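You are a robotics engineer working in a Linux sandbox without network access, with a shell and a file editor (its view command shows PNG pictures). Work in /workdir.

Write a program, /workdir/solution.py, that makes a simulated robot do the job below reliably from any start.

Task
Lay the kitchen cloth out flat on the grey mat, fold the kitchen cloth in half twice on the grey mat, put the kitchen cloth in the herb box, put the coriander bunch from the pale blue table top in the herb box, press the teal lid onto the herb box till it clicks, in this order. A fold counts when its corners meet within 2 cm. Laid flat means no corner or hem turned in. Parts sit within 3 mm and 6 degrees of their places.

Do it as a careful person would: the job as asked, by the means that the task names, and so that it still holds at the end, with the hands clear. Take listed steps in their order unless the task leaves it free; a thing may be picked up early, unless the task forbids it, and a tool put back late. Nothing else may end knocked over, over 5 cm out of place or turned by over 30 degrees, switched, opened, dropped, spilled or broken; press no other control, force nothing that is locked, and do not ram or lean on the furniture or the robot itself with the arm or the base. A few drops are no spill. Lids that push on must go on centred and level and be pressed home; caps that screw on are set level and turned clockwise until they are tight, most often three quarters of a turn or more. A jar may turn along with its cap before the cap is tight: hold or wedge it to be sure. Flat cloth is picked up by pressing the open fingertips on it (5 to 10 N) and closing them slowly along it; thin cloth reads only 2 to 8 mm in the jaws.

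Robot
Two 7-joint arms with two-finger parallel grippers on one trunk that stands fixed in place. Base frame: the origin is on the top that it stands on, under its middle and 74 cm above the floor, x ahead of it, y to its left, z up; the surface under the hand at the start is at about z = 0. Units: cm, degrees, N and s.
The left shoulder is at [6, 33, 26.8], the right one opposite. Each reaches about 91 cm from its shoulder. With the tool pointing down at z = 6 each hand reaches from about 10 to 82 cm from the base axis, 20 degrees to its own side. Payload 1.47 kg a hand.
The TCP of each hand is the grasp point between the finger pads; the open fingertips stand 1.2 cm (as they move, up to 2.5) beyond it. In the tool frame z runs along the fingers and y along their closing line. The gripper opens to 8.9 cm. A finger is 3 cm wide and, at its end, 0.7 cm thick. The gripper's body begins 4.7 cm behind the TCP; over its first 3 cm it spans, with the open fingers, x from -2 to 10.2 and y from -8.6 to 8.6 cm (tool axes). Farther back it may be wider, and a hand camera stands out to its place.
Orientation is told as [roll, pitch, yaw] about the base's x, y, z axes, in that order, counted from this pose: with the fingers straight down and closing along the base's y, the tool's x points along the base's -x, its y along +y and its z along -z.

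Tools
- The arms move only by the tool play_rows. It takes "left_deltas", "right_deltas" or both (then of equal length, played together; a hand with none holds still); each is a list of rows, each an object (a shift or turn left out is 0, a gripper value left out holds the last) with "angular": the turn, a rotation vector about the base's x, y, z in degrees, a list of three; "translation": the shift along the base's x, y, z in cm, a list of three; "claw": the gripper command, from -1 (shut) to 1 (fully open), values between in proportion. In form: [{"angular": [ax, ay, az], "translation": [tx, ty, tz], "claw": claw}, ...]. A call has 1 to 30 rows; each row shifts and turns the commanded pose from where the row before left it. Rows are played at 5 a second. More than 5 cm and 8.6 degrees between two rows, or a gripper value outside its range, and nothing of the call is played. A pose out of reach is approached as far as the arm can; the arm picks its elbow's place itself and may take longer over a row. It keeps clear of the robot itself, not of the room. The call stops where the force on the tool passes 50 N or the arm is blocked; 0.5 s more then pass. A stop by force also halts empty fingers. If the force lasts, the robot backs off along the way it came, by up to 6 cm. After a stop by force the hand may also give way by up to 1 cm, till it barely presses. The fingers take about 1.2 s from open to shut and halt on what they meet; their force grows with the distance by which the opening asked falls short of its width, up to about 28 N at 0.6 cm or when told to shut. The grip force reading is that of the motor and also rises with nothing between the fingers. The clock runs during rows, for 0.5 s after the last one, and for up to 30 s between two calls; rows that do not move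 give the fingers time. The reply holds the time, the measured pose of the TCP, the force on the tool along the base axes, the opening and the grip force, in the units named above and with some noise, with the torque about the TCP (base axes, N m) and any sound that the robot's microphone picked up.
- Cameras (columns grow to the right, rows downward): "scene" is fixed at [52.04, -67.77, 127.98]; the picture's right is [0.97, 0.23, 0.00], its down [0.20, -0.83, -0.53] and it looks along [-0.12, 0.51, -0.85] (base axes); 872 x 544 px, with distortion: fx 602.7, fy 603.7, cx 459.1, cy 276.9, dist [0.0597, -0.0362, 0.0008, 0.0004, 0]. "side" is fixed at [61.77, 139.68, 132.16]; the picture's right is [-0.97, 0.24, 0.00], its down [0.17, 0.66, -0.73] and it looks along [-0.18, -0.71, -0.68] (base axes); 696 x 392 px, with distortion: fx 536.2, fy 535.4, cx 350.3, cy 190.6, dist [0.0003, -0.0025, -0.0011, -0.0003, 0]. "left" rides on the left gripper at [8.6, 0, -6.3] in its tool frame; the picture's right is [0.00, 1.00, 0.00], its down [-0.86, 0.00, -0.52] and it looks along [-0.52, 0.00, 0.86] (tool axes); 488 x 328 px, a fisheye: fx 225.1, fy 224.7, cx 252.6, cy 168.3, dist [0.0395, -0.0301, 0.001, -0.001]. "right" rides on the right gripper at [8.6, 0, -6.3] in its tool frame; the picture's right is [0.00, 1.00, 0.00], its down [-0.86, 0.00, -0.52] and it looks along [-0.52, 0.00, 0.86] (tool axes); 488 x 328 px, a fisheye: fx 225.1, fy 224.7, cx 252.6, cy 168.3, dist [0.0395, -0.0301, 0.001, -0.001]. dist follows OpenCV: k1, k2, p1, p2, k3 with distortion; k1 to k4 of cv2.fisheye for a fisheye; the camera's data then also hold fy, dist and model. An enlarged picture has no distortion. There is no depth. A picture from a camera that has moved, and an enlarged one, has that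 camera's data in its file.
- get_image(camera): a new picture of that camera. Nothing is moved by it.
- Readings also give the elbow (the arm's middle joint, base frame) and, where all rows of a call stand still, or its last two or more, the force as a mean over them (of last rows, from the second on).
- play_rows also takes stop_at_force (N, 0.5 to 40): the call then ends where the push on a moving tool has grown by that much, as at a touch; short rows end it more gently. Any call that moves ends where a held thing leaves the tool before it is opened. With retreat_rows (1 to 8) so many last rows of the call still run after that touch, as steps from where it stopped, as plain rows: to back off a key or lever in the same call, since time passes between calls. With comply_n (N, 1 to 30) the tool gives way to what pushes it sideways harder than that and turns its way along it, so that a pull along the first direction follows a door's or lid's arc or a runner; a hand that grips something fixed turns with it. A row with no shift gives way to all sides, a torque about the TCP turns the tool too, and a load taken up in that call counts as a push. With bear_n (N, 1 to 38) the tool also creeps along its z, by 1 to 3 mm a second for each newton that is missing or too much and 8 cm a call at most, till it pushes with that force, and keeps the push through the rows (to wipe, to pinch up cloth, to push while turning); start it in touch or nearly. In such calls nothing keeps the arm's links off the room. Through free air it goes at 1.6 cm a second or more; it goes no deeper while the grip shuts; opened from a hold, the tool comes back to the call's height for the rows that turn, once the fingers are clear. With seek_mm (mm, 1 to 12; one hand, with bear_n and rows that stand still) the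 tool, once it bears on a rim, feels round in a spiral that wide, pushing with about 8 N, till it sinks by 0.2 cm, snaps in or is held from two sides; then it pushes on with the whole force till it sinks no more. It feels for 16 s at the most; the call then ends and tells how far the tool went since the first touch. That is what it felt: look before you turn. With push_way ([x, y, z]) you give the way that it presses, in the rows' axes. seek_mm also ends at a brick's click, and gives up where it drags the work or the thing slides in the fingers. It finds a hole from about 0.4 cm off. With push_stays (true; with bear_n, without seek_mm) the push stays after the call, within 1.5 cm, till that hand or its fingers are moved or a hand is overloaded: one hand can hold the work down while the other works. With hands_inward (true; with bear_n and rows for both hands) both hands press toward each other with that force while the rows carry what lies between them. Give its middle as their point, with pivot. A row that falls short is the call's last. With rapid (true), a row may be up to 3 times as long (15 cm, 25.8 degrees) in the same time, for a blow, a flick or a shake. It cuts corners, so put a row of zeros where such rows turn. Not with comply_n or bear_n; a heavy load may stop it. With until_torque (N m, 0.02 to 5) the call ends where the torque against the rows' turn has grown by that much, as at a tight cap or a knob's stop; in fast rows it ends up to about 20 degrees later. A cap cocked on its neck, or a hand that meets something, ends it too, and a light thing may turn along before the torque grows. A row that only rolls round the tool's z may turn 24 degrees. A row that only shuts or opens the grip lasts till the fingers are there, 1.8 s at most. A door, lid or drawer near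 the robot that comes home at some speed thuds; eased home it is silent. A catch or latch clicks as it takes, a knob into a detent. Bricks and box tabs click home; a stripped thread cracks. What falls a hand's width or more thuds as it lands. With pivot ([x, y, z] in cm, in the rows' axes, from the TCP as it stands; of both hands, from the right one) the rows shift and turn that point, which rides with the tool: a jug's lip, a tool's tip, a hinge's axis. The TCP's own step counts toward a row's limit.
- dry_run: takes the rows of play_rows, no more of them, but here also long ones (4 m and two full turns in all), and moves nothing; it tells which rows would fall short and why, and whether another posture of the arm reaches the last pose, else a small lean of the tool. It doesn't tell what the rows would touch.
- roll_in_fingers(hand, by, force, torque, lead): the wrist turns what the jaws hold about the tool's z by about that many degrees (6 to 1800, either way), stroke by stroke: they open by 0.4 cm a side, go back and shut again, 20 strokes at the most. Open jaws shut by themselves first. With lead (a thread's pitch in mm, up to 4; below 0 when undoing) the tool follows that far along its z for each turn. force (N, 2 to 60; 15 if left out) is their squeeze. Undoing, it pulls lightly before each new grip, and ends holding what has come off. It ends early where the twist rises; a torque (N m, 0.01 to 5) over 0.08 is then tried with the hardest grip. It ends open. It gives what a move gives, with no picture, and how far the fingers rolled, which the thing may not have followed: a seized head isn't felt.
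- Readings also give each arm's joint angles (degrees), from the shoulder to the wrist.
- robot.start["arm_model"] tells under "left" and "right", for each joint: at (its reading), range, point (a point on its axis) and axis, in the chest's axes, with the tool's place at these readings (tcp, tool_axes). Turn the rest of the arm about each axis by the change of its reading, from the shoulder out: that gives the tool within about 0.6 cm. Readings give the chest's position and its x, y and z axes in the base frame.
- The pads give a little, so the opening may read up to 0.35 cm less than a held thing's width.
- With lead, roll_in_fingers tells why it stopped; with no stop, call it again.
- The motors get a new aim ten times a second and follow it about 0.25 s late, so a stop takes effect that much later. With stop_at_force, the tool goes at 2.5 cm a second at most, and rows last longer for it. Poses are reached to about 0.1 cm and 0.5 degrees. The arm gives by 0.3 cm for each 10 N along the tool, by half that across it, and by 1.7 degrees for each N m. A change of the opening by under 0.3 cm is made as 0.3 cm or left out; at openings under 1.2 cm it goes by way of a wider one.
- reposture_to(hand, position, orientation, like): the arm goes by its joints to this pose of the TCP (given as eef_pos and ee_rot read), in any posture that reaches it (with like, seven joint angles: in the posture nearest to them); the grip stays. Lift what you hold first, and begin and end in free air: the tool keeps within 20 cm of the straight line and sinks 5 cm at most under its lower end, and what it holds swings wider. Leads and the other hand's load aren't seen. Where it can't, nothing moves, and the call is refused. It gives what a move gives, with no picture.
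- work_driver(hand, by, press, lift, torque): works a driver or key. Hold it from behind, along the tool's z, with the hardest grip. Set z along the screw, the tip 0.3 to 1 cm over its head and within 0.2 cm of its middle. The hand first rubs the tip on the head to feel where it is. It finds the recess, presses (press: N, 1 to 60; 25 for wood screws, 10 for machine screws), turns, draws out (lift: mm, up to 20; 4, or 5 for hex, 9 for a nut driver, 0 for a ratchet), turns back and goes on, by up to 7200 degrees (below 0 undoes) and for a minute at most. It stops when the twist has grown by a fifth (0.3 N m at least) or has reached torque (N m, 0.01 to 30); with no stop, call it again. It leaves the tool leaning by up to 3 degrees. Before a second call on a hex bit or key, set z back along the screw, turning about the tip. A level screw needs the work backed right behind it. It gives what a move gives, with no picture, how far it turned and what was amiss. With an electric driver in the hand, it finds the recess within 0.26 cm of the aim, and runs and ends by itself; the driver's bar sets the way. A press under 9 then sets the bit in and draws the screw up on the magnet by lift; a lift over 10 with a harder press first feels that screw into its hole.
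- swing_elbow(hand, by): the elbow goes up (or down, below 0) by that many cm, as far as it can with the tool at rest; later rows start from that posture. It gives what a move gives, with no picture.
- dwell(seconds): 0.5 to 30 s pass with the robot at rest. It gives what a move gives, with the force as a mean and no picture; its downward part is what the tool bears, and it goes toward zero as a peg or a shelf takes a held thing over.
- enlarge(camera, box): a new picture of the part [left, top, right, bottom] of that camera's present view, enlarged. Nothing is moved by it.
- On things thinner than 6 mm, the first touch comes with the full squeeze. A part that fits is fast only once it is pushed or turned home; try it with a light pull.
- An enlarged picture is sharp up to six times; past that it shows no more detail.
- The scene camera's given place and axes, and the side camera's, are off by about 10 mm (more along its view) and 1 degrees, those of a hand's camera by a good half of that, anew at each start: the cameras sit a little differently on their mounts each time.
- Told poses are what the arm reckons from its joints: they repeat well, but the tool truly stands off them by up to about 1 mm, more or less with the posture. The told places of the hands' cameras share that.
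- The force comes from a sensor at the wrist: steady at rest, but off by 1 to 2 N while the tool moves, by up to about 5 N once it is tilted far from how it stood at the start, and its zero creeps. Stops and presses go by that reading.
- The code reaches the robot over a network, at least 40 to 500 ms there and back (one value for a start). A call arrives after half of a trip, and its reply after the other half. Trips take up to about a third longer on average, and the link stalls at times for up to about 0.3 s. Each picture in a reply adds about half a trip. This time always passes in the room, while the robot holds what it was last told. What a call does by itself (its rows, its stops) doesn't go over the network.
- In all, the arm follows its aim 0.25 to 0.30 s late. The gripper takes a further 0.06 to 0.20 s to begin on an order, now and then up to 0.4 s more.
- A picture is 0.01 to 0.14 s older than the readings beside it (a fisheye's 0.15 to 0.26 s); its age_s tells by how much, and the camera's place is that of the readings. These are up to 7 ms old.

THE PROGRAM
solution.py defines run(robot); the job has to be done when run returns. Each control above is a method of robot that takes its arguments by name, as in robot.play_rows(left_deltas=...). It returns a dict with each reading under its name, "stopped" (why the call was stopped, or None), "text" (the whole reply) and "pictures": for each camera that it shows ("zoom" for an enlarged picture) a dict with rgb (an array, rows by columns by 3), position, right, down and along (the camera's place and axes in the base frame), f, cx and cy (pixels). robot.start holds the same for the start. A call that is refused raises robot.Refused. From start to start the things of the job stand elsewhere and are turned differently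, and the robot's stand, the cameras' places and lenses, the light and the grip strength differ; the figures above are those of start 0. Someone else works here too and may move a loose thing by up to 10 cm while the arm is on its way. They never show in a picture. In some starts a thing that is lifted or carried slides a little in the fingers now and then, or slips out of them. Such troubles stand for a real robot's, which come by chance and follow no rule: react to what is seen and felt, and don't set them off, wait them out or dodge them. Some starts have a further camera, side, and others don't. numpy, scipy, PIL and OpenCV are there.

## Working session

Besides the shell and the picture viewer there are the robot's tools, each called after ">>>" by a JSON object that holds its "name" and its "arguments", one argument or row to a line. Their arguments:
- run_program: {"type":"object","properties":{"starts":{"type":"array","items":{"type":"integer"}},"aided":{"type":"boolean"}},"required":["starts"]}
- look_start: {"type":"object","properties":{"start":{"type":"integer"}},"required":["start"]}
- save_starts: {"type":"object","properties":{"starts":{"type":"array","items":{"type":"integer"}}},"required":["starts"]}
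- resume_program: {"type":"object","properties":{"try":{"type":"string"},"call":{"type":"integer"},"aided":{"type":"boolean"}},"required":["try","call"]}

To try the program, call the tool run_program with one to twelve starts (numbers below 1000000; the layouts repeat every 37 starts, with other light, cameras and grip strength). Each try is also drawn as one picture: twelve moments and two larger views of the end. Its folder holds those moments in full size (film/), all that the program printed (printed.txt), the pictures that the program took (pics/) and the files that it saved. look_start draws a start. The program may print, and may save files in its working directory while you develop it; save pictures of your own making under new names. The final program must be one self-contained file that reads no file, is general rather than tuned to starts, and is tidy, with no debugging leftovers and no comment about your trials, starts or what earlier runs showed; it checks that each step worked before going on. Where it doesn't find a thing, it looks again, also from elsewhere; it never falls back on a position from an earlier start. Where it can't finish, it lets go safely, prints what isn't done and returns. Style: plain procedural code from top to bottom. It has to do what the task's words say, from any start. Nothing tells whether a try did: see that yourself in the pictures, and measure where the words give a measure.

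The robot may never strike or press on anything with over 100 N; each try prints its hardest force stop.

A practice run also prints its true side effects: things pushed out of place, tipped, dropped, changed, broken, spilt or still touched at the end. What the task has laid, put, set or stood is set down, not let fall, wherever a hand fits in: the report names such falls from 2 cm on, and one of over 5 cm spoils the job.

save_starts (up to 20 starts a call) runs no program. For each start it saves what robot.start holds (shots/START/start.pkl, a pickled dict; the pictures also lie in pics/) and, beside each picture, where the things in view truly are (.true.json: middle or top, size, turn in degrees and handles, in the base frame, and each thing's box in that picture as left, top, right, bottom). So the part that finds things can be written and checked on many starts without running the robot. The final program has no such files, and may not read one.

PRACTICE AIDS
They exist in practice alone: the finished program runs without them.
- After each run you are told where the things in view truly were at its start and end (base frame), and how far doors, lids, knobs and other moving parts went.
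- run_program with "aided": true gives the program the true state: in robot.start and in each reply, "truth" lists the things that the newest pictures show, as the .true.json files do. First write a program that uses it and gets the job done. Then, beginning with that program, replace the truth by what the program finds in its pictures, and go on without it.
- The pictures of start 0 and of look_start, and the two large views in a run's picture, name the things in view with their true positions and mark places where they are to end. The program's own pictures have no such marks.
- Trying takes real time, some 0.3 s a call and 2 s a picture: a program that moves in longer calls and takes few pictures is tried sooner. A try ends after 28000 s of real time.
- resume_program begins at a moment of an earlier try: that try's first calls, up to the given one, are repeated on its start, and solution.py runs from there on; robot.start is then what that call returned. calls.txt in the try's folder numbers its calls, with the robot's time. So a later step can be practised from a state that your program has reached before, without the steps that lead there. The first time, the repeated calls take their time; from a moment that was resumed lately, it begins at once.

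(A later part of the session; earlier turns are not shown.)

View /tmp/m.png

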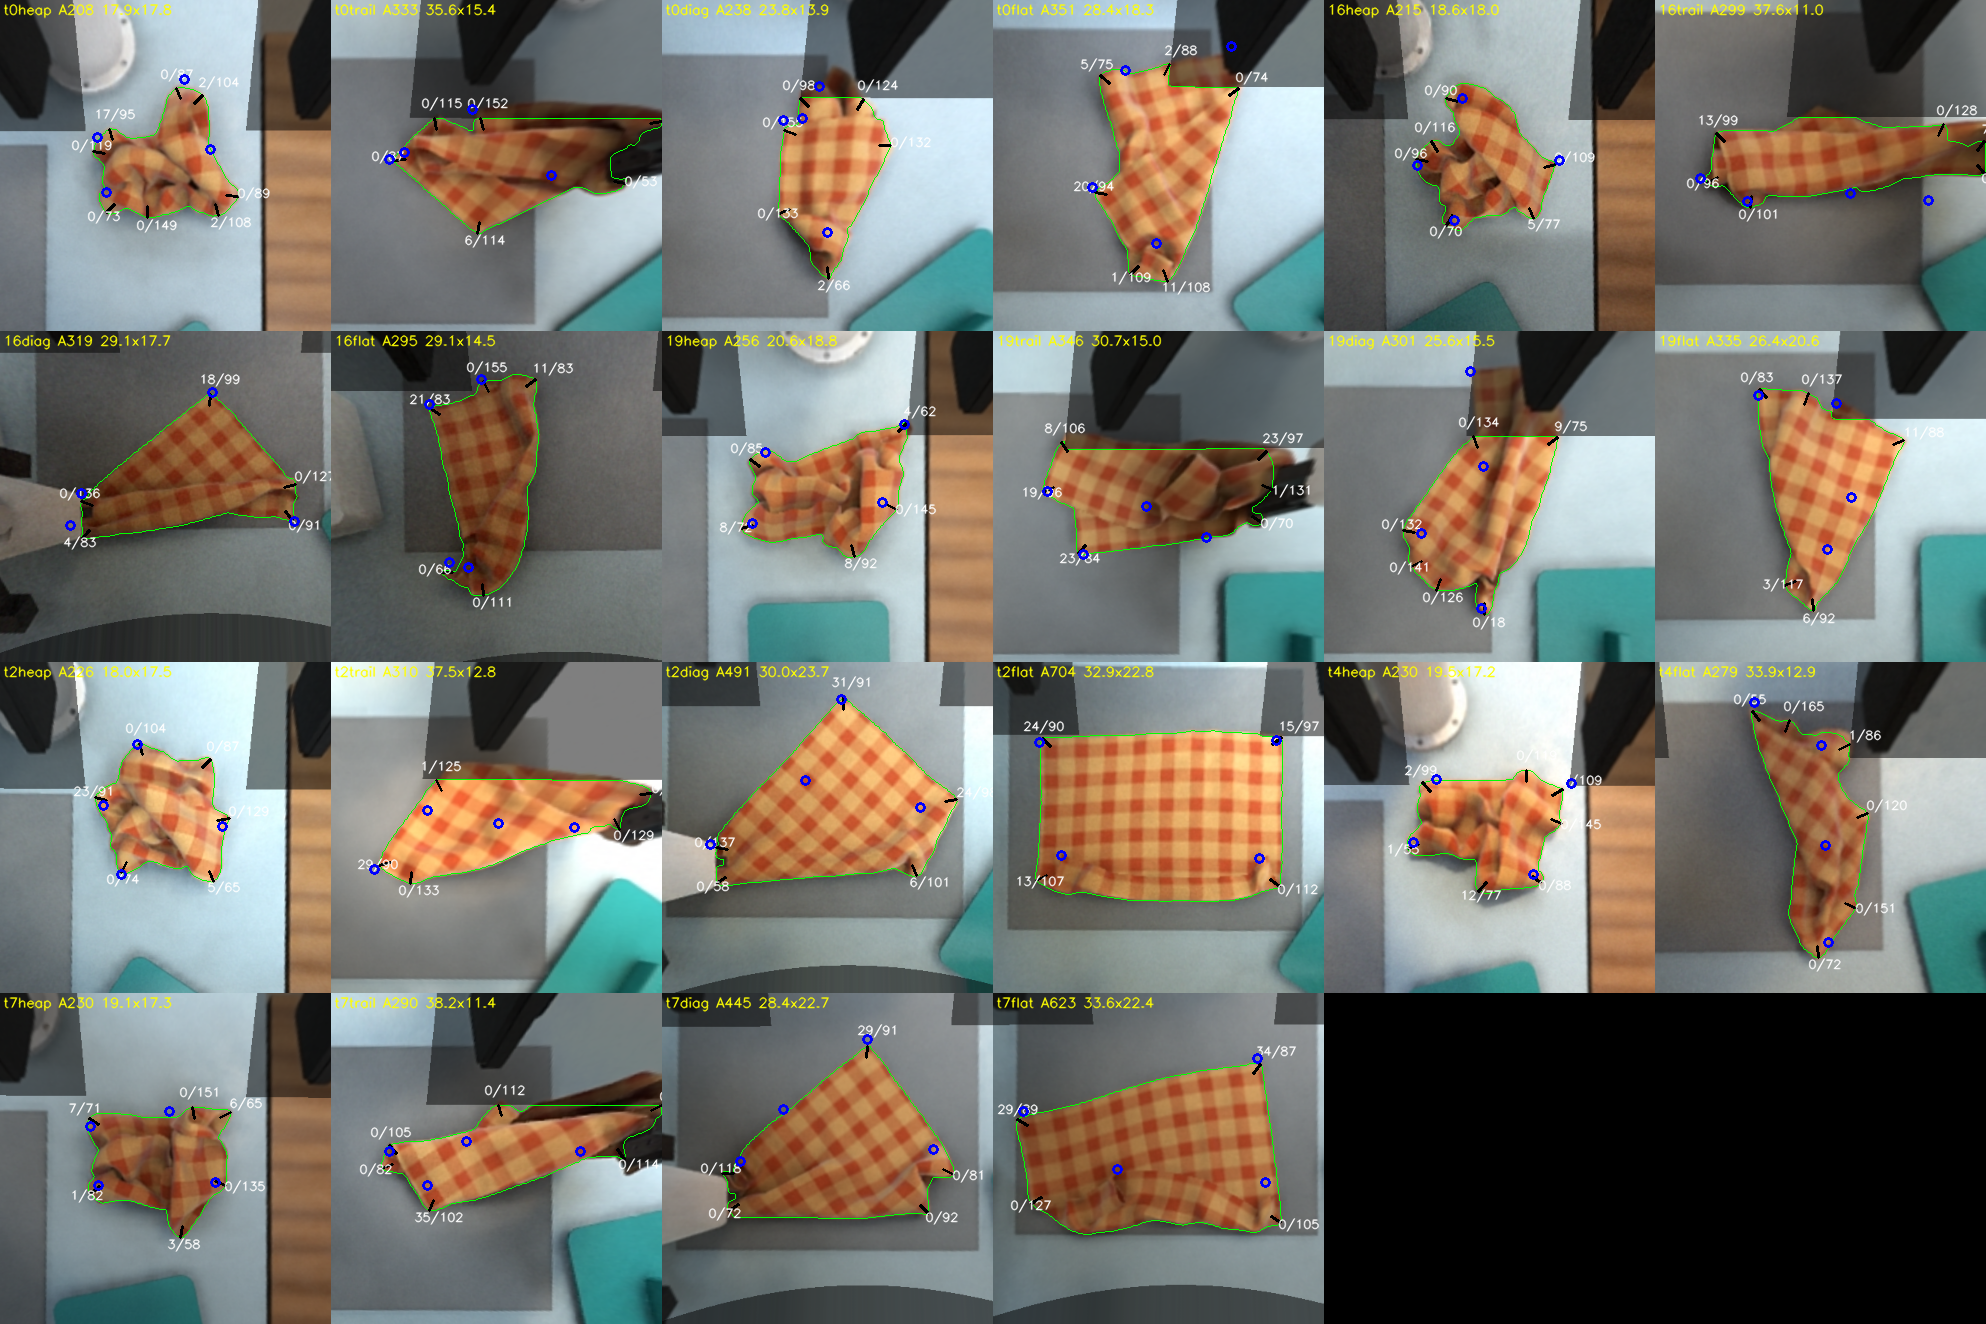

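```bash
cd /workdir; ls -la . dev; wc -l dev/*.py; cat dev/core.py
```

```text
.:
total 32
drwxr-xr-x  7 agent agent 4096 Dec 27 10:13 .
drwxr-xr-x 22 root  root  4096 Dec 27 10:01 ..
drwxr-xr-x  3 agent agent 4096 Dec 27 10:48 dev
drwxr-xr-x  2 agent agent 4096 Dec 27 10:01 pics
drwxr-xr-x 17 agent agent 4096 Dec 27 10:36 runs
drwxr-xr-x 42 agent agent 4096 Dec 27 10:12 shots
-rw-r--r--  1 agent agent 1792 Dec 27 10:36 solution.py
drwxr-xr-x  3 agent agent 4096 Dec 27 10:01 start0

dev:
total 60
drwxr-xr-x 3 agent agent  4096 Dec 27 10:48 .
drwxr-xr-x 7 agent agent  4096 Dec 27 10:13 ..
drwxr-xr-x 2 agent agent  4096 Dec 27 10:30 __pycache__
-rw-r--r-- 1 agent agent  5432 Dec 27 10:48 cloth.py
-rw-r--r-- 1 agent agent 13597 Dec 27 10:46 core.py
-rw-r--r-- 1 agent agent  4114 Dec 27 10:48 dbg.py
-rw-r--r-- 1 agent agent  1863 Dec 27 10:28 kin.py
-rw-r--r-- 1 agent agent  3639 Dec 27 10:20 lib0.py
-rw-r--r-- 1 agent agent   581 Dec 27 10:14 mont.py
-rw-r--r-- 1 agent agent  1315 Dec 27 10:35 show.py
  104 dev/cloth.py
  312 dev/core.py
   59 dev/dbg.py
   34 dev/kin.py
   74 dev/lib0.py
   10 dev/mont.py
   22 dev/show.py
  615 total
import cv2
import numpy as np
from scipy import ndimage, optimize
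from scipy.spatial.transform import Rotation

HANDS = ("left", "right")
DOWN = np.diag([-1.0, 1.0, -1.0])
WRIST = 24.7
FULL_WIDTH = 8.9
now = {}


class Trouble(Exception):
    pass


def unit(v):
    v = np.asarray(v, float)
    return v / max(np.linalg.norm(v), 1e-9)


def heading(v):
    return np.degrees(np.arctan2(v[1], v[0]))


def towards(angle):
    return np.array([np.cos(np.radians(angle)), np.sin(np.radians(angle))])


def wrap(angle, period=360.0):
    return (angle + period / 2) % period - period / 2


def axes_of(pose):
    lean = Rotation.from_rotvec([pose[5], -pose[4], 0], degrees=True)
    return (lean * Rotation.from_euler("z", pose[3], degrees=True)).as_matrix() @ DOWN


def shoulder(hand):
    return np.add(now["model"][hand]["point"][0], now["reading"]["chest position"])


def bearing(hand, xy):
    return heading(np.asarray(xy[:2]) - shoulder(hand)[:2])


def pose_of(hand):
    reading = now["reading"]
    place = np.array(reading[hand + "_eef_pos"], float)
    turn = Rotation.from_euler("xyz", reading[hand + "_ee_rot"], degrees=True)
    fingers = turn.apply([0, 0, -1.0])
    lean = unit(fingers[:2]) * np.degrees(np.arccos(np.clip(-fingers[2], -1, 1)))
    rest = Rotation.from_rotvec([lean[1], -lean[0], 0], degrees=True).inv() * turn
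    yaw = heading(rest.apply([1.0, 0, 0]))
    wrist = reading[hand + "_joint angles"][6] * np.sign(now["model"][hand]["axis"][6][2])
    guess = bearing(hand, place) + wrist - 180
    return np.r_[place, guess + wrap(yaw - guess), lean]


def span(hand, pose):
    fingers = axes_of(pose)[:, 2]
    arm = pose[:3] - WRIST * fingers - shoulder(hand)
    return np.linalg.norm(arm - 7.6 * unit(arm - fingers * (arm @ fingers)))


def aim(hand, xy, z, yaw, lean=(0, 0), period=360.0):
    middle = bearing(hand, xy) - 180
    pose = np.r_[xy[0], xy[1], z, middle + wrap(yaw - middle, period), lean]
    outward = towards(bearing(hand, xy))
    for _ in range(45):
        length = span(hand, pose)
        if 16.5 < length < 61:
            break
        pose[4:] += outward if length >= 61 else -outward
    return pose


def claw_for(width):
    return float(np.clip(2 * width / FULL_WIDTH - 1, -1, 1))


def play(rows, **options):
    count = len(next(iter(rows.values())))
    for first in range(0, count, 30):
        part = {hand + "_deltas": steps[first:first + 30] for hand, steps in rows.items()}
        now["reading"] = now["robot"].play_rows(**part, **options)
        if now["reading"]["stopped"]:
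            break
    return now["reading"]["stopped"]


def move(paths, speed=24.0, widths=None, **options):
    paths = {hand: np.vstack([pose_of(hand), path]) for hand, path in paths.items()}
    legs = np.array([np.diff(path, axis=0) for path in paths.values()])
    turn = np.abs(legs[:, :, 3]) + np.linalg.norm(legs[:, :, 4:], axis=2)
    cost = np.maximum(np.linalg.norm(legs[:, :, :3], axis=2) * 5 / speed, turn / 8.3).max(axis=0)
    marks = np.r_[0, np.cumsum(cost + 1e-6)]
    ticks = np.linspace(0, marks[-1], int(np.ceil(marks[-1])) + 1)
    rows = {}
    for hand, path in paths.items():
        poses = np.stack([np.interp(ticks, marks, column) for column in path.T], axis=1)
        rows[hand] = []
        for before, after in zip(poses, poses[1:]):
            turn = Rotation.from_matrix(axes_of(after) @ axes_of(before).T).as_rotvec(degrees=True)
            row = {"translation": (after[:3] - before[:3]).tolist(), "angular": turn.tolist()}
            if widths and hand in widths:
                row["claw"] = claw_for(widths[hand])
            rows[hand].append(row)
    return play(rows, **options)


def joints_for(hand, pose):
    model = now["model"][hand]
    side = np.sign(model["axis"][0][2])
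    angle = bearing(hand, pose)
    return [side * angle, 0, 0, 100, 0, 90, side * (angle - pose[3] - 180)]


def settle_posture(hand, pose):
    angles = Rotation.from_matrix(axes_of(pose) @ DOWN).as_euler("xyz", degrees=True)
    now["reading"] = now["robot"].reposture_to(hand=hand, position=pose[:3].tolist(), orientation=angles.tolist(),
                                               like=[float(a) for a in joints_for(hand, pose)])


def project(picture, points):
    rays = np.asarray(points, float) - picture["position"]
    x, y, z = (rays @ picture[axis] for axis in ("right", "down", "along"))
    if picture.get("model") == "fisheye":
        radius = np.maximum(np.hypot(x, y), 1e-9)
        angle = np.arctan2(radius, z)
        scale = angle * np.polyval([*picture["dist"][3::-1], 1], angle ** 2) / radius
        scale = np.where(angle < 1.15, scale, 1e3)
        u, v = x * scale, y * scale
    else:
        z = np.maximum(z, 1e-3)
        u, v = x / z, y / z
        if picture.get("model") == "radial":
            k1, k2, p1, p2, k3 = picture["dist"]
            r2 = np.minimum(u * u + v * v, 2)
            gain = np.polyval([k3, k2, k1, 1], r2)
            u, v = u * gain + 2 * p1 * u * v + p2 * (r2 + 2 * u * u), v * gain + p1 * (r2 + 2 * v * v) + 2 * p2 * u * v
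    return np.stack([picture["f"] * u + picture["cx"], picture.get("fy", picture["f"]) * v + picture["cy"]], axis=-1)


def snap(camera):
    return now["robot"].get_image(camera=camera)["pictures"][camera]


CAMERA_IN_TOOL = np.array([8.6, 0.0, -6.3])
MAT_SIZE = (39.0, 35.0)
MAT_Z = 0.3


def corrected(picture, error=None):
    error = now["camera_error"][picture["hand"]] if error is None else error
    axes = np.stack([picture["right"], picture["down"], picture["along"]], axis=1)
    turned = axes @ Rotation.from_rotvec(error[3:], degrees=True).as_matrix()
    return dict(picture, position=picture["position"] + axes @ error[:3],
                right=turned[:, 0], down=turned[:, 1], along=turned[:, 2])


def sample(picture, points):
    """Colours at world points, and which of those points the picture shows."""
    pixels = project(picture, points).astype(np.float32)
    u, v = pixels[..., 0], pixels[..., 1]
    height, width = picture["rgb"].shape[:2]
    colours = cv2.remap(picture["rgb"].astype(np.float32), u, v, cv2.INTER_LINEAR, borderMode=cv2.BORDER_REPLICATE)
    rays = np.asarray(points, float) - picture["position"]
    side, low, deep = (rays @ picture[axis] for axis in ("right", "down", "along"))
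    fingers = (low > 0.17 * deep) & (np.abs(side) > 0.3 * deep) | (low > 0.62 * deep)
    return colours, (u > 1) & (u < width - 2) & (v > 1) & (v < height - 2) & ~fingers


def top_view(picture, centre, half, z, step):
    """The picture as seen straight from above on the plane at height z; rows run along x and columns along y."""
    ticks = np.arange(-half, half + step / 2, step)
    x, y = np.meshgrid(centre[0] + ticks, centre[1] + ticks, indexing="ij")
    colours, seen = sample(picture, np.stack([x, y, np.full_like(x, z)], axis=-1))
    return {"rgb": colours, "seen": seen, "xy": np.stack([x, y], axis=-1), "step": step, "picture": picture}


def tones(rgb):
    """Log brightness, red over blue, and red over green."""
    logs = np.log(rgb + 8.0)
    return logs.mean(axis=-1), logs[..., 0] - logs[..., 2], logs[..., 0] - logs[..., 1]


def frame_of(angle):
    return np.array([towards(angle), towards(angle + 90)])


def side_points(size, margin, spacing):
    """Points along the sides of a centred rectangle, their outward normals and the numbers of their sides."""
    points, normals, sides = [], [], []
    for side, normal in enumerate(np.array([[1.0, 0], [0, 1], [-1, 0], [0, -1]])):
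        reach = size[1 - side % 2] / 2 - margin
        for along in np.arange(-reach, reach + 1e-6, spacing):
            points.append(normal * size[side % 2] / 2 + along * np.abs(normal[::-1]))
            normals.append(normal)
            sides.append(side)
    return np.array(points), np.array(normals), np.array(sides)


def match_rectangle(view, field, size, gap):
    """The centre, turn and score of the rectangle across whose sides the field falls most evenly."""
    step, best = view["step"], (None, 0.0, -np.inf)
    points, normals, sides = side_points(size, 1.5, 1.5)
    pad = int(np.hypot(*size) / 2 / step + gap / step + 2)
    padded = np.pad(np.where(view["seen"], field, np.nan), pad, constant_values=np.nan).astype(np.float32)
    count = field.shape[0]
    for angle in range(0, 180, 3):
        totals = np.zeros((4, count, count), np.float32)
        inner = np.round((points - gap * normals) @ frame_of(angle) / step).astype(int) + pad
        outer = np.round((points + gap * normals) @ frame_of(angle) / step).astype(int) + pad
        for (a, b), (c, d), side in zip(inner, outer, sides):
            drop = padded[a:a + count, b:b + count] - padded[c:c + count, d:d + count]
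            totals[side] += np.nan_to_num(np.clip(drop, -1, 1)) / np.sum(sides == side)
        score = (totals.mean(axis=0) + totals.min(axis=0)) / 2
        index = np.unravel_index(np.argmax(score), score.shape)
        if score[index] > best[2]:
            best = (view["xy"][index], float(angle), float(score[index]))
    return best


def edge_points(picture, field_of, centre, angle, size, z, reach, least):
    """World points at which the field falls most steeply across the sides of a rectangle, with their sides."""
    points, normals, sides = side_points(size, 2.5, 0.5)
    offsets = np.arange(-reach, reach + 0.01, 0.05)
    lines = centre + (points[:, None] + offsets[None, :, None] * normals[:, None]) @ frame_of(angle)
    colours, seen = sample(picture, np.dstack([lines, np.full(lines.shape[:2], z)]))
    field = ndimage.gaussian_filter1d(field_of(colours), 1.0, axis=0)
    fall = -ndimage.gaussian_filter1d(field, 4.0, axis=1, order=1) * 10
    peak = fall.argmax(axis=1)
    rows = np.arange(len(peak))
    good = seen.all(axis=1) & (fall[rows, peak] > least) & (peak > 2) & (peak < len(offsets) - 3)
    return np.c_[lines[rows, peak], np.full(len(rows), z)][good], sides[good]


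def side_misfit(points, sides, centre, angle, size):
    local = (points[:, :2] - centre) @ frame_of(angle).T
    return local[np.arange(len(sides)), sides % 2] * np.where(sides < 2, 1, -1) - np.asarray(size)[sides % 2] / 2


def to_plane(picture, rays, z):
    """Where rays, given in the camera's own axes, meet the plane at height z."""
    ways = rays @ np.stack([picture["right"], picture["down"], picture["along"]])
    return picture["position"] + ways * ((z - picture["position"][2]) / ways[:, 2:])


def rays_to(picture, points):
    return (points - picture["position"]) @ np.stack([picture["right"], picture["down"], picture["along"]], axis=1)


def mat_field(rgb):
    """High on the dark grey of the mat and low on the pale blue around it."""
    light, warm, _ = tones(rgb)
    return (np.clip(warm, -0.5, 0.4) - light) / 0.25


def spot_mat(picture):
    view = top_view(picture, picture["position"], 60, MAT_Z, 0.8)
    field = cv2.GaussianBlur(mat_field(view["rgb"]), (0, 0), 0.6)
    return match_rectangle(view, field, MAT_SIZE, 1.3)


def calibrate(pictures, centre, angle):
    """Fit the mat's rectangle and the mounting errors of both hand cameras to the mat's edges in several views."""
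    spread = np.tile([0.5, 0.5, 0.5, 0.6, 0.6, 0.6], 2)
    values = np.r_[centre, angle, MAT_SIZE, np.zeros(12)]

    def camera(picture, values):
        return corrected(picture, values[5:].reshape(2, 6)[HANDS.index(picture["hand"])])

    def misfit(values, edges):
        parts = [side_misfit(to_plane(camera(picture, values), rays, MAT_Z), sides, values[:2], values[2], values[3:5])
                 for picture, rays, sides in edges]
        return np.concatenate(parts + [0.2 * values[5:] / spread])

    for reach, slack in ((3.0, 0.4), (1.2, 0.1), (0.7, 0.05)):
        edges = []
        for picture in pictures:
            view = camera(picture, values)
            points, sides = edge_points(view, mat_field, values[:2], values[2], values[3:5], MAT_Z, reach, 0.3)
            edges.append((picture, rays_to(view, points), sides))
        fit = optimize.least_squares(misfit, values, args=(edges,), loss="cauchy", f_scale=slack, x_scale="jac")
        values = fit.x
    now["camera_error"] = dict(zip(HANDS, values[5:].reshape(2, 6)))
    return {"centre": values[:2], "angle": values[2], "size": values[3:5], "misfit": np.median(np.abs(fit.fun)), "n": len(fit.fun)}


def view_pose(hand, xy, height, yaw=180.0, lean=15.0):
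    """A pose of the hand, as near as the arm gets, with its camera at this height over the place."""
    tilt = -lean * towards(yaw)
    offset = axes_of(np.r_[0, 0, 0, yaw, tilt]) @ CAMERA_IN_TOOL
    place = np.asarray(xy[:2]) - offset[:2]
    radius = np.linalg.norm(place - shoulder(hand)[:2])
    place = place + towards(bearing(hand, place)) * (np.clip(radius, 21, 68) - radius)
    return aim(hand, place, height - offset[2], yaw, tilt)


def shoot(hand, centre=None, half=None, z=0.0):
    """A picture from the hand's camera: all of its view, or enlarged on a square of the table."""
    if centre is None:
        return dict(snap(hand), hand=hand)
    pose = pose_of(hand)
    axes = axes_of(pose)
    lens = dict(now["lenses"][hand], position=pose[:3] + axes @ CAMERA_IN_TOOL, right=axes[:, 1],
                down=axes @ [-0.856, 0, -0.516], along=axes @ [-0.516, 0, 0.856])
    ring = [[*(np.asarray(centre[:2]) + 1.05 * half * towards(angle)), z] for angle in range(0, 360, 15)]
    pixels = np.clip(project(lens, ring), 0, lens["rgb"].shape[1::-1])
    box = [int(v) for v in (*pixels.min(axis=0), *pixels.max(axis=0))]
    return dict(now["robot"].enlarge(camera=hand, box=box)["pictures"]["zoom"], hand=hand)
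```

```bash
cd /workdir; cat dev/cloth.py; cat dev/dbg.py; cat dev/show.py; cat solution.py
```

```text
from core import *

CLOTH_SIZE = (32.0, 22.0)
TIP_DEPTH = 2.5
HAND_BALLS = np.array([[0, 0, 0.5, 3.0], [0, 3, -6, 4.5], [0, -3, -6, 4.5], [8.6, 0, -6.3, 2.8], [-1, 0, -12, 6.5],
                       [0, 0, -19, 5.5], [0, 0, -25, 6.0]])


def arm_balls(hand, pose):
    """Balls (x, y, z, radius) that cover the hand and the forearm, with the elbow up."""
    axes, base = axes_of(pose), shoulder(hand)
    arm = pose[:3] - WRIST * axes[:, 2] - base
    wrist = arm - 7.6 * unit(arm - axes[:, 2] * (arm @ axes[:, 2]))
    length = np.linalg.norm(wrist)
    along = np.clip((length ** 2 + 29.8 ** 2 - 35.1 ** 2) / (2 * length), -29.8, 29.8)
    elbow = unit(wrist) * along + unit([0, 0, 1] - unit(wrist) * unit(wrist)[2]) * np.sqrt(29.8 ** 2 - along ** 2)
    forearm = np.c_[base + np.linspace(wrist, elbow, 5), np.full(5, 7.0)]
    return np.vstack([np.c_[pose[:3] + HAND_BALLS[:, :3] @ axes.T, HAND_BALLS[:, 3]], forearm])


def gap_between(first, second):
    return np.min(np.linalg.norm(first[:, None, :3] - second[None, :, :3], axis=2) - first[:, 3:] - second[:, 3])


def strain(hand, pose):
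    """How awkward a pose is: 0 for an easy one, 1 and more for one to avoid."""
    twist = max(0, abs(pose[3] - bearing(hand, pose) + 180) - 110) / 40
    tilt = np.abs(axes_of(pose)[2, :2]) @ [1.5, 7]
    return twist ** 2 + tilt


def cloth_mask(view):
    rgb = cv2.GaussianBlur(view["rgb"], (0, 0), 0.08 / view["step"] + 0.3)
    light, warm, red = tones(rgb)
    plain = view["seen"] & (warm < 0.35) & (light > 4)
    warm, red = warm - np.percentile(warm[plain], 75), red - np.percentile(red[plain], 75)
    checks = (red > 0.62) & view["seen"] & (light > 3.4)
    near = ndimage.distance_transform_edt(~checks) * view["step"] < 3.6
    mask = (warm > 0.33) & (red > 0.08) & near & view["seen"]
    size = int(0.3 / view["step"]) * 2 + 1
    disc = cv2.getStructuringElement(cv2.MORPH_ELLIPSE, (size, size))
    mask = cv2.morphologyEx(cv2.morphologyEx(mask.astype(np.uint8), cv2.MORPH_CLOSE, disc), cv2.MORPH_OPEN, disc)
    labels, count = ndimage.label(mask)
    if not count:
        return None
    index = np.arange(1, count + 1)
    mix = np.minimum(ndimage.sum(checks, labels, index), ndimage.sum(red < 0.5, labels, index))
    if mix.max() * view["step"] ** 2 < 8:
        return None
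    return ndimage.binary_fill_holes(labels == index[mix.argmax()])


def outline_of(view, mask):
    """The mask's outline as world points 0.1 cm apart, counter-clockwise."""
    contours, _ = cv2.findContours(mask.astype(np.uint8), cv2.RETR_EXTERNAL, cv2.CHAIN_APPROX_NONE)
    pixels = max(contours, key=len)[:, 0]
    points = ndimage.gaussian_filter1d(view["xy"][pixels[:, 1], pixels[:, 0]], 1.5, axis=0, mode="wrap")
    if cv2.contourArea(points.astype(np.float32), oriented=True) < 0:
        points = points[::-1]
    run = np.r_[0, np.cumsum(np.linalg.norm(np.diff(points, axis=0), axis=1))]
    return np.stack([np.interp(np.arange(0, run[-1], 0.1), run, column) for column in points.T], axis=1)


def cross(a, b):
    return a[..., 0] * b[..., 1] - a[..., 1] * b[..., 0]


def find_tips(view, mask, outline):
    """The outline's convex tips; 'clean' tells how much each looks like one bare corner of the cloth."""
    ahead, behind = np.roll(outline, -25, axis=0) - outline, np.roll(outline, 25, axis=0) - outline
    opening = np.degrees(np.arctan2(cross(ahead, behind), np.sum(ahead * behind, axis=1))) % 360
    peaks = np.flatnonzero((opening < 145) & (opening == ndimage.minimum_filter1d(opening, 35, mode="wrap")))
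    red = ndimage.gaussian_filter(tones(view["rgb"])[2], 0.15 / view["step"])
    slope = np.gradient(red, axis=0) + 1j * np.gradient(red, axis=1)
    inside = ndimage.distance_transform_edt(mask) * view["step"] > 0.45
    tips = []
    for peak in peaks:
        sides, rough = [], 0.0
        for way in (1, -1):
            points = outline[(peak + way * np.arange(6, 42)) % len(outline)]
            _, spread, axes = np.linalg.svd(points - points.mean(axis=0), full_matrices=False)
            sides.append(axes[0] * np.sign(axes[0] @ (points[-1] - points[0])))
            rough = max(rough, spread[1] / 6)
        angle = (heading(sides[1]) - heading(sides[0])) % 360
        inward = towards(heading(sides[0]) + angle / 2)
        patch = slope[inside & (np.linalg.norm(view["xy"] - outline[peak], axis=-1) < 5)]
        grain = np.sum(patch ** 4 / (np.abs(patch) ** 2 + 1e-12)) / (np.sum(np.abs(patch) ** 2) + 1e-9)
        aligned = -np.real(grain * np.exp(-4j * np.radians(heading(inward))))
        clean = np.clip(aligned / 0.7, 0, 1) * np.exp(-((angle - 90) / 22) ** 2 - (rough / 0.2) ** 2)
        tips.append({"at": outline[peak], "inward": inward, "sides": sides, "angle": angle, "clean": clean, "index": peak, "aligned": aligned, "rough": rough})
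    return tips


def read_cloth(view):
    mask = cloth_mask(view)
    if mask is None:
        return None
    outline = outline_of(view, mask)
    centre, size, angle = cv2.minAreaRect(outline.astype(np.float32))
    if size[0] < size[1]:
        size, angle = size[::-1], angle + 90
    whole = not np.any(ndimage.binary_dilation(mask, iterations=3) & ~ndimage.binary_erosion(view["seen"]))
    return {"view": view, "mask": mask, "outline": outline, "tips": find_tips(view, mask, outline), "whole": whole,
            "area": mask.sum() * view["step"] ** 2, "centre": np.array(centre), "size": np.array(size), "angle": angle}
import time,pickle,os,numpy as np,cv2,core
from core import *
LOG={}
def log(*a):
    with open('log.txt','a') as f: print(*a,file=f)
def r1(v): return np.round(np.array(v,float),1).tolist()
class Proxy:
    def __init__(s,robot):
        s.r=robot; s.start=robot.start; s.Refused=robot.Refused; s.n=0; s.last=robot.start; s.truth=robot.start.get('truth'); s.pics=[]; s.tag=''; s.t0=time.time()
    def __getattr__(s,name):
        def f(**k):
            t=time.time(); r=getattr(s.r,name)(**k); s.n+=1
            if r.get('truth'): s.truth=r['truth']
            msg=f'{s.n} {name} w{time.time()-s.t0:.0f}'
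            if 'time_s' in r:
                s.last=r; msg+=f" t{r['time_s']} "+' '.join(f'{a}={b}' for a,b in k.items() if not a.endswith('deltas') and a not in('position','orientation','like'))
                for h in HANDS:
                    if h+'_deltas' in k or k.get('hand')==h:
                        msg+=f"\n     {h[0]} n{len(k.get(h+'_deltas',[]))} {r1(r[h+'_eef_pos'])} {np.round(r[h+'_ee_rot']).astype(int).tolist()} F{r1(r[h+'_wrist_force'])} w{r[h+'_width']} q{np.round(r[h+'_joint angles']).astype(int).tolist()}"
                extra=[l for l in r['text'].split('\n') if not l.startswith(('time_s','left_','right_','chest','left joints','right joints'))]
                if r['stopped']: msg+='\n     STOP '+r['stopped'][:150]
                if extra: msg+='\n     '+' | '.join(extra)[:300]
                c=truth('kitchen cloth',r.get('truth') or [])
                if c: msg+=f"\n     cloth {c['own_corners']} {c['lies_open']} top{c['top_z']}"
            for cam,p in r.get('pictures',{}).items():
                q=dict(p); q['rgb']=cv2.imencode('.png',p['rgb'])[1]
                s.pics.append(dict(n=s.n,tag=s.tag,camera=k.get('camera'),pic=q,truth=r.get('truth'),reading={a:b for a,b in s.last.items() if a not in('pictures','text','truth')}))
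                pickle.dump(s.pics,open('pics.pkl','wb')); msg+=' '+k.get('camera','')+' '+s.tag
            log(msg); return r
        return f
def truth(name,lst=None,key='centre'):
    for t in (now['robot'].truth if lst is None else lst):
        if t['name']==name and key in t: return t
def begin(robot):
    now["lenses"]={h:(robot.start.get("pictures",{}).get(h) or robot.get_image(camera=h)["pictures"][h]) for h in HANDS}; now["camera_error"]={h:np.zeros(6) for h in HANDS}
    p=Proxy(robot); now.update(robot=p,reading=robot.start,model=robot.start.get('arm_model') or pickle.load(open('/workdir/shots/0/start.pkl','rb'))['arm_model']); return p
def start_no(): return int(os.getcwd().split('start')[-1].split('_')[0])
def tag(t): now['robot'].tag=t; log('==',t)
def load(d):
    L=pickle.load(open(d+'/pics.pkl','rb'))
    for e in L: e['pic']['rgb']=cv2.imdecode(e['pic']['rgb'],1)
    return L
def draw(shape,extra=(),name=None,corners=None,scale=1.0):
    v=shape['view']; im=np.ascontiguousarray(np.clip(v['rgb'],0,255).astype(np.uint8)[:,:,::-1]); im[~v['seen']]//=2
    k=scale*0.1/v['step']*0+scale*v['step']/0.1; im=cv2.resize(im,None,fx=k,fy=k); o=v['xy'][0,0]
    def px(p): q=((np.array(p[:2])-o)/v['step']+.5)*k; return int(q[1]),int(q[0])
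    cv2.polylines(im,[np.array([px(p) for p in shape['outline'][::3]])],True,(0,255,0),1)
    for t in shape['tips']:
        cv2.line(im,px(t['at']),px(t['at']+1.5*t['inward']),(0,0,0),2)
        cv2.putText(im,'%d/%d'%(t['clean']*100,t['angle']),px(t['at']-1.5*t['inward']-[0,1.5]),0,.4,(255,255,255),1,cv2.LINE_AA)
    for p in extra: cv2.drawMarker(im,px(p),(255,0,255),cv2.MARKER_CROSS,14,2)
    for p in corners if corners is not None else []: cv2.circle(im,px(p),4,(255,0,0),2)
    cv2.putText(im,'%s A%d %.1fx%.1f'%(name,shape['area'],*shape['size']),(3,14),0,0.45,(0,255,255),1,cv2.LINE_AA)
    return im
def sheet(ims,cols,out='/tmp/m.png',H=None):
    if H: ims=[cv2.resize(im,(int(im.shape[1]*H/im.shape[0]),H),interpolation=cv2.INTER_AREA) for im in ims]
    rows=[np.hstack(ims[i:i+cols]) for i in range(0,len(ims),cols)]
    W=max(r.shape[1] for r in rows)
    cv2.imwrite(out,np.vstack([np.pad(r,((0,0),(0,W-r.shape[1]),(0,0))) for r in rows]))
import sys; sys.path.insert(0,'/workdir/dev')
from dbg import *
import glob
# show.py runprefix tags(comma) cols height
pre,tags,cols,H=sys.argv[1],sys.argv[2].split(','),int(sys.argv[3]),int(sys.argv[4])
starts=sys.argv[5].split(',') if len(sys.argv)>5 else None
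ims=[]
for d in sorted(glob.glob(f'/workdir/runs/{pre}_start*'),key=lambda d:int(d.split('start')[-1].split('_')[0])):
    if starts and d.split('start')[-1] not in starts: continue
    if not os.path.exists(d+'/pics.pkl'): continue
    for e in load(d):
        if 'all' in tags or e['tag'] in tags:
            im=np.ascontiguousarray(e['pic']['rgb'][:,:,::-1]); s=H/im.shape[0]
            im=cv2.resize(im,None,fx=s,fy=s,interpolation=cv2.INTER_AREA if s<1 else cv2.INTER_CUBIC)[:H]
            c=truth('kitchen cloth',e['truth'] or [])
            if c:
                for k,p in enumerate(project(e['pic'],c['own_corners'])*s):
                    if np.abs(p).max()<5000: cv2.circle(im,(int(p[0]),int(p[1])),4,(255,0,0),1)
            cv2.putText(im,f"{d.split('start')[-1]} {e['tag']} {e['n']}",(3,14),0,0.45,(0,255,255),1,cv2.LINE_AA); ims.append(im)
rows=[np.hstack(ims[i:i+cols]) for i in range(0,len(ims),cols)]
W=max(r.shape[1] for r in rows)
cv2.imwrite('/tmp/m.png',np.vstack([np.pad(r,((0,0),(0,W-r.shape[1]),(0,0))) for r in rows]))
import sys; sys.path.insert(0,'/workdir/dev')
from dbg import *
def oc(): return np.array(truth('kitchen cloth')['own_corners'])
def zoomtips(hand): now['robot'].enlarge(camera=hand,box=[172,150,332,300])
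def test(hand,k,name,mode,centre,width,force,steps=4):
    c=oc(); o=[(k+1)%4,(k+3)%4]
    e=[unit(c[j,:2]-c[k,:2]) for j in o]; e.sort(key=lambda v:abs(v[0]))
    a=np.array([0,np.sign(e[0][1])]); b=np.array([1.,0])
    g=c[k,:2]+a*centre[0]+b*centre[1]
    close={'perp':(a-b),'bis':a+b,'a':a,'b':b}[mode]
    yaw=heading(close)+90
    top=aim(hand,g,7,yaw,period=180); low=aim(hand,g,3.2,top[3])
    tag(name)
    move({hand:[top,low]},widths={hand:width})
    t=now['reading']['time_s']
    play({hand:[{'translation':[0,0,0]}]*2+[{'claw':claw_for(w),'translation':[0,0,0.001]} for w in np.linspace(width,0,steps+1)[1:]]+[{'translation':[0,0,0]}]*2},bear_n=force)
    w0=now['reading'][hand+'_width']; t=now['reading']['time_s']-t; z=pose_of(hand)[2]
    move({hand:[aim(hand,g,7,top[3])]})
    p=pose_of(hand); rel=axes_of(p).T@(oc()[k]-p[:3])
    print(name,mode,centre,width,force,'t%.1f z%.2f'%(t,z),'w',w0,now['reading'][hand+'_width'],'corner rel',r1(rel),now['reading']['stopped'])
    zoomtips(hand)
    move({hand:[aim(hand,g-(a+b)*.7,3.3,top[3])]})
    play({hand:[{'claw':claw_for(3)}]})
    move({hand:[aim(hand,g-(a+b)*.7,8,top[3])]})
    print('   after',oc()[k].tolist())
def run(robot):
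    robot=begin(robot)
    test('right',0,'A','perp',(2.0,2.0),3.5,7)
    test('right',0,'B','bis',(1.2,1.2),4,7)
    test('right',0,'C','b',(1.5,1.3),4,7)
    test('right',0,'D','b',(1.5,1.8),3,7)
    test('right',0,'E','bis',(1.7,1.7),3,7)
    test('right',0,'F','perp',(1.3,1.3),2.5,7)
    test('right',0,'G','perp',(1.3,1.3),2.5,12)
    test('right',0,'H','b',(1.5,1.0),3,12)
```

View /workdir/start0/pics/000_scene.png

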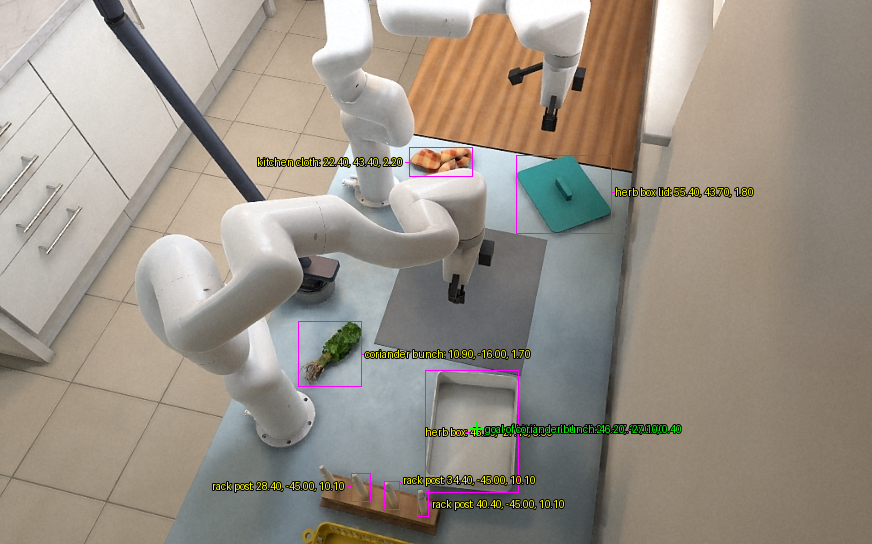

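```bash
cd /workdir; ls runs; ls shots/0 shots/0/pics; cat shots/0/pics/*scene*.true.json | head -150
```

```text
003_start0
004_start0
005_start1
005_start2
005_start3
005_start4
006_start0
006_start1
006_start15
006_start16
006_start19
006_start2
006_start4
006_start7
007_start2
shots/0:
pics
start.pkl

shots/0/pics:
000_left.json
000_left.png
000_left.true.json
000_right.json
000_right.png
000_right.true.json
000_scene.json
000_scene.png
000_scene.true.json
000_side.json
000_side.png
000_side.true.json
{"time_s": 0.0, "things": [{"name": "kitchen cloth", "centre": [22.4, 43.4, 2.2], "corners": [[11.0, 45.9, 0.1], [18.7, 34.4, 0.1], [28.3, 35.7, 0.5], [26.7, 52.4, 1.1]], "top_z": 6.4, "own_corners": [[18.7, 34.4, 0.1], [26.0, 35.6, 0.1], [20.3, 49.4, 0.1], [11.0, 45.9, 0.1]], "lies_open": 0.24, "box": [409, 147, 472, 176]}, {"name": "grey mat", "top": [36.4, 8.0, 0.3], "size": [39.0, 35.0], "yaw": -90.0}, {"name": "herb box", "top": [46.2, -27.1, 0.4], "size": [22.0, 17.0], "yaw": -82.0}, {"name": "coriander bunch", "centre": [10.9, -16.0, 1.7], "size": [16.4, 4.7, 3.4], "yaw": -116.0, "tilt": 0, "foot_top_z": [0.0, 3.4], "box": [298, 321, 361, 386]}, {"name": "herb box", "centre": [46.2, -27.1, 3.5], "size": [22.6, 17.6, 7.0], "yaw": -82.0, "tilt": 0, "foot_top_z": [0.0, 7.0], "box": [425, 370, 518, 492]}, {"name": "herb box lid", "centre": [55.4, 43.7, 1.8], "size": [23.0, 18.0, 3.6], "yaw": 127.0, "tilt": 0, "foot_top_z": [0.0, 3.6], "box": [516, 155, 611, 233]}, {"name": "rack post", "centre": [40.4, -45.0, 10.1], "size": [1.5, 1.5, 19.0], "yaw": -90.0, "tilt": 0, "foot_top_z": [0.6, 19.6], "box": [417, 489, 428, 516]}, {"name": "rack post", "centre": [34.4, -45.0, 10.1], "size": [1.5, 1.5, 19.0], "yaw": -90.0, "tilt": 0, "foot_top_z": [0.6, 19.6], "box": [384, 481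, 399, 509]}, {"name": "rack post", "centre": [28.4, -45.0, 10.1], "size": [1.5, 1.5, 19.0], "yaw": -90.0, "tilt": 0, "foot_top_z": [0.6, 19.6], "box": [351, 473, 370, 501]}]}
```

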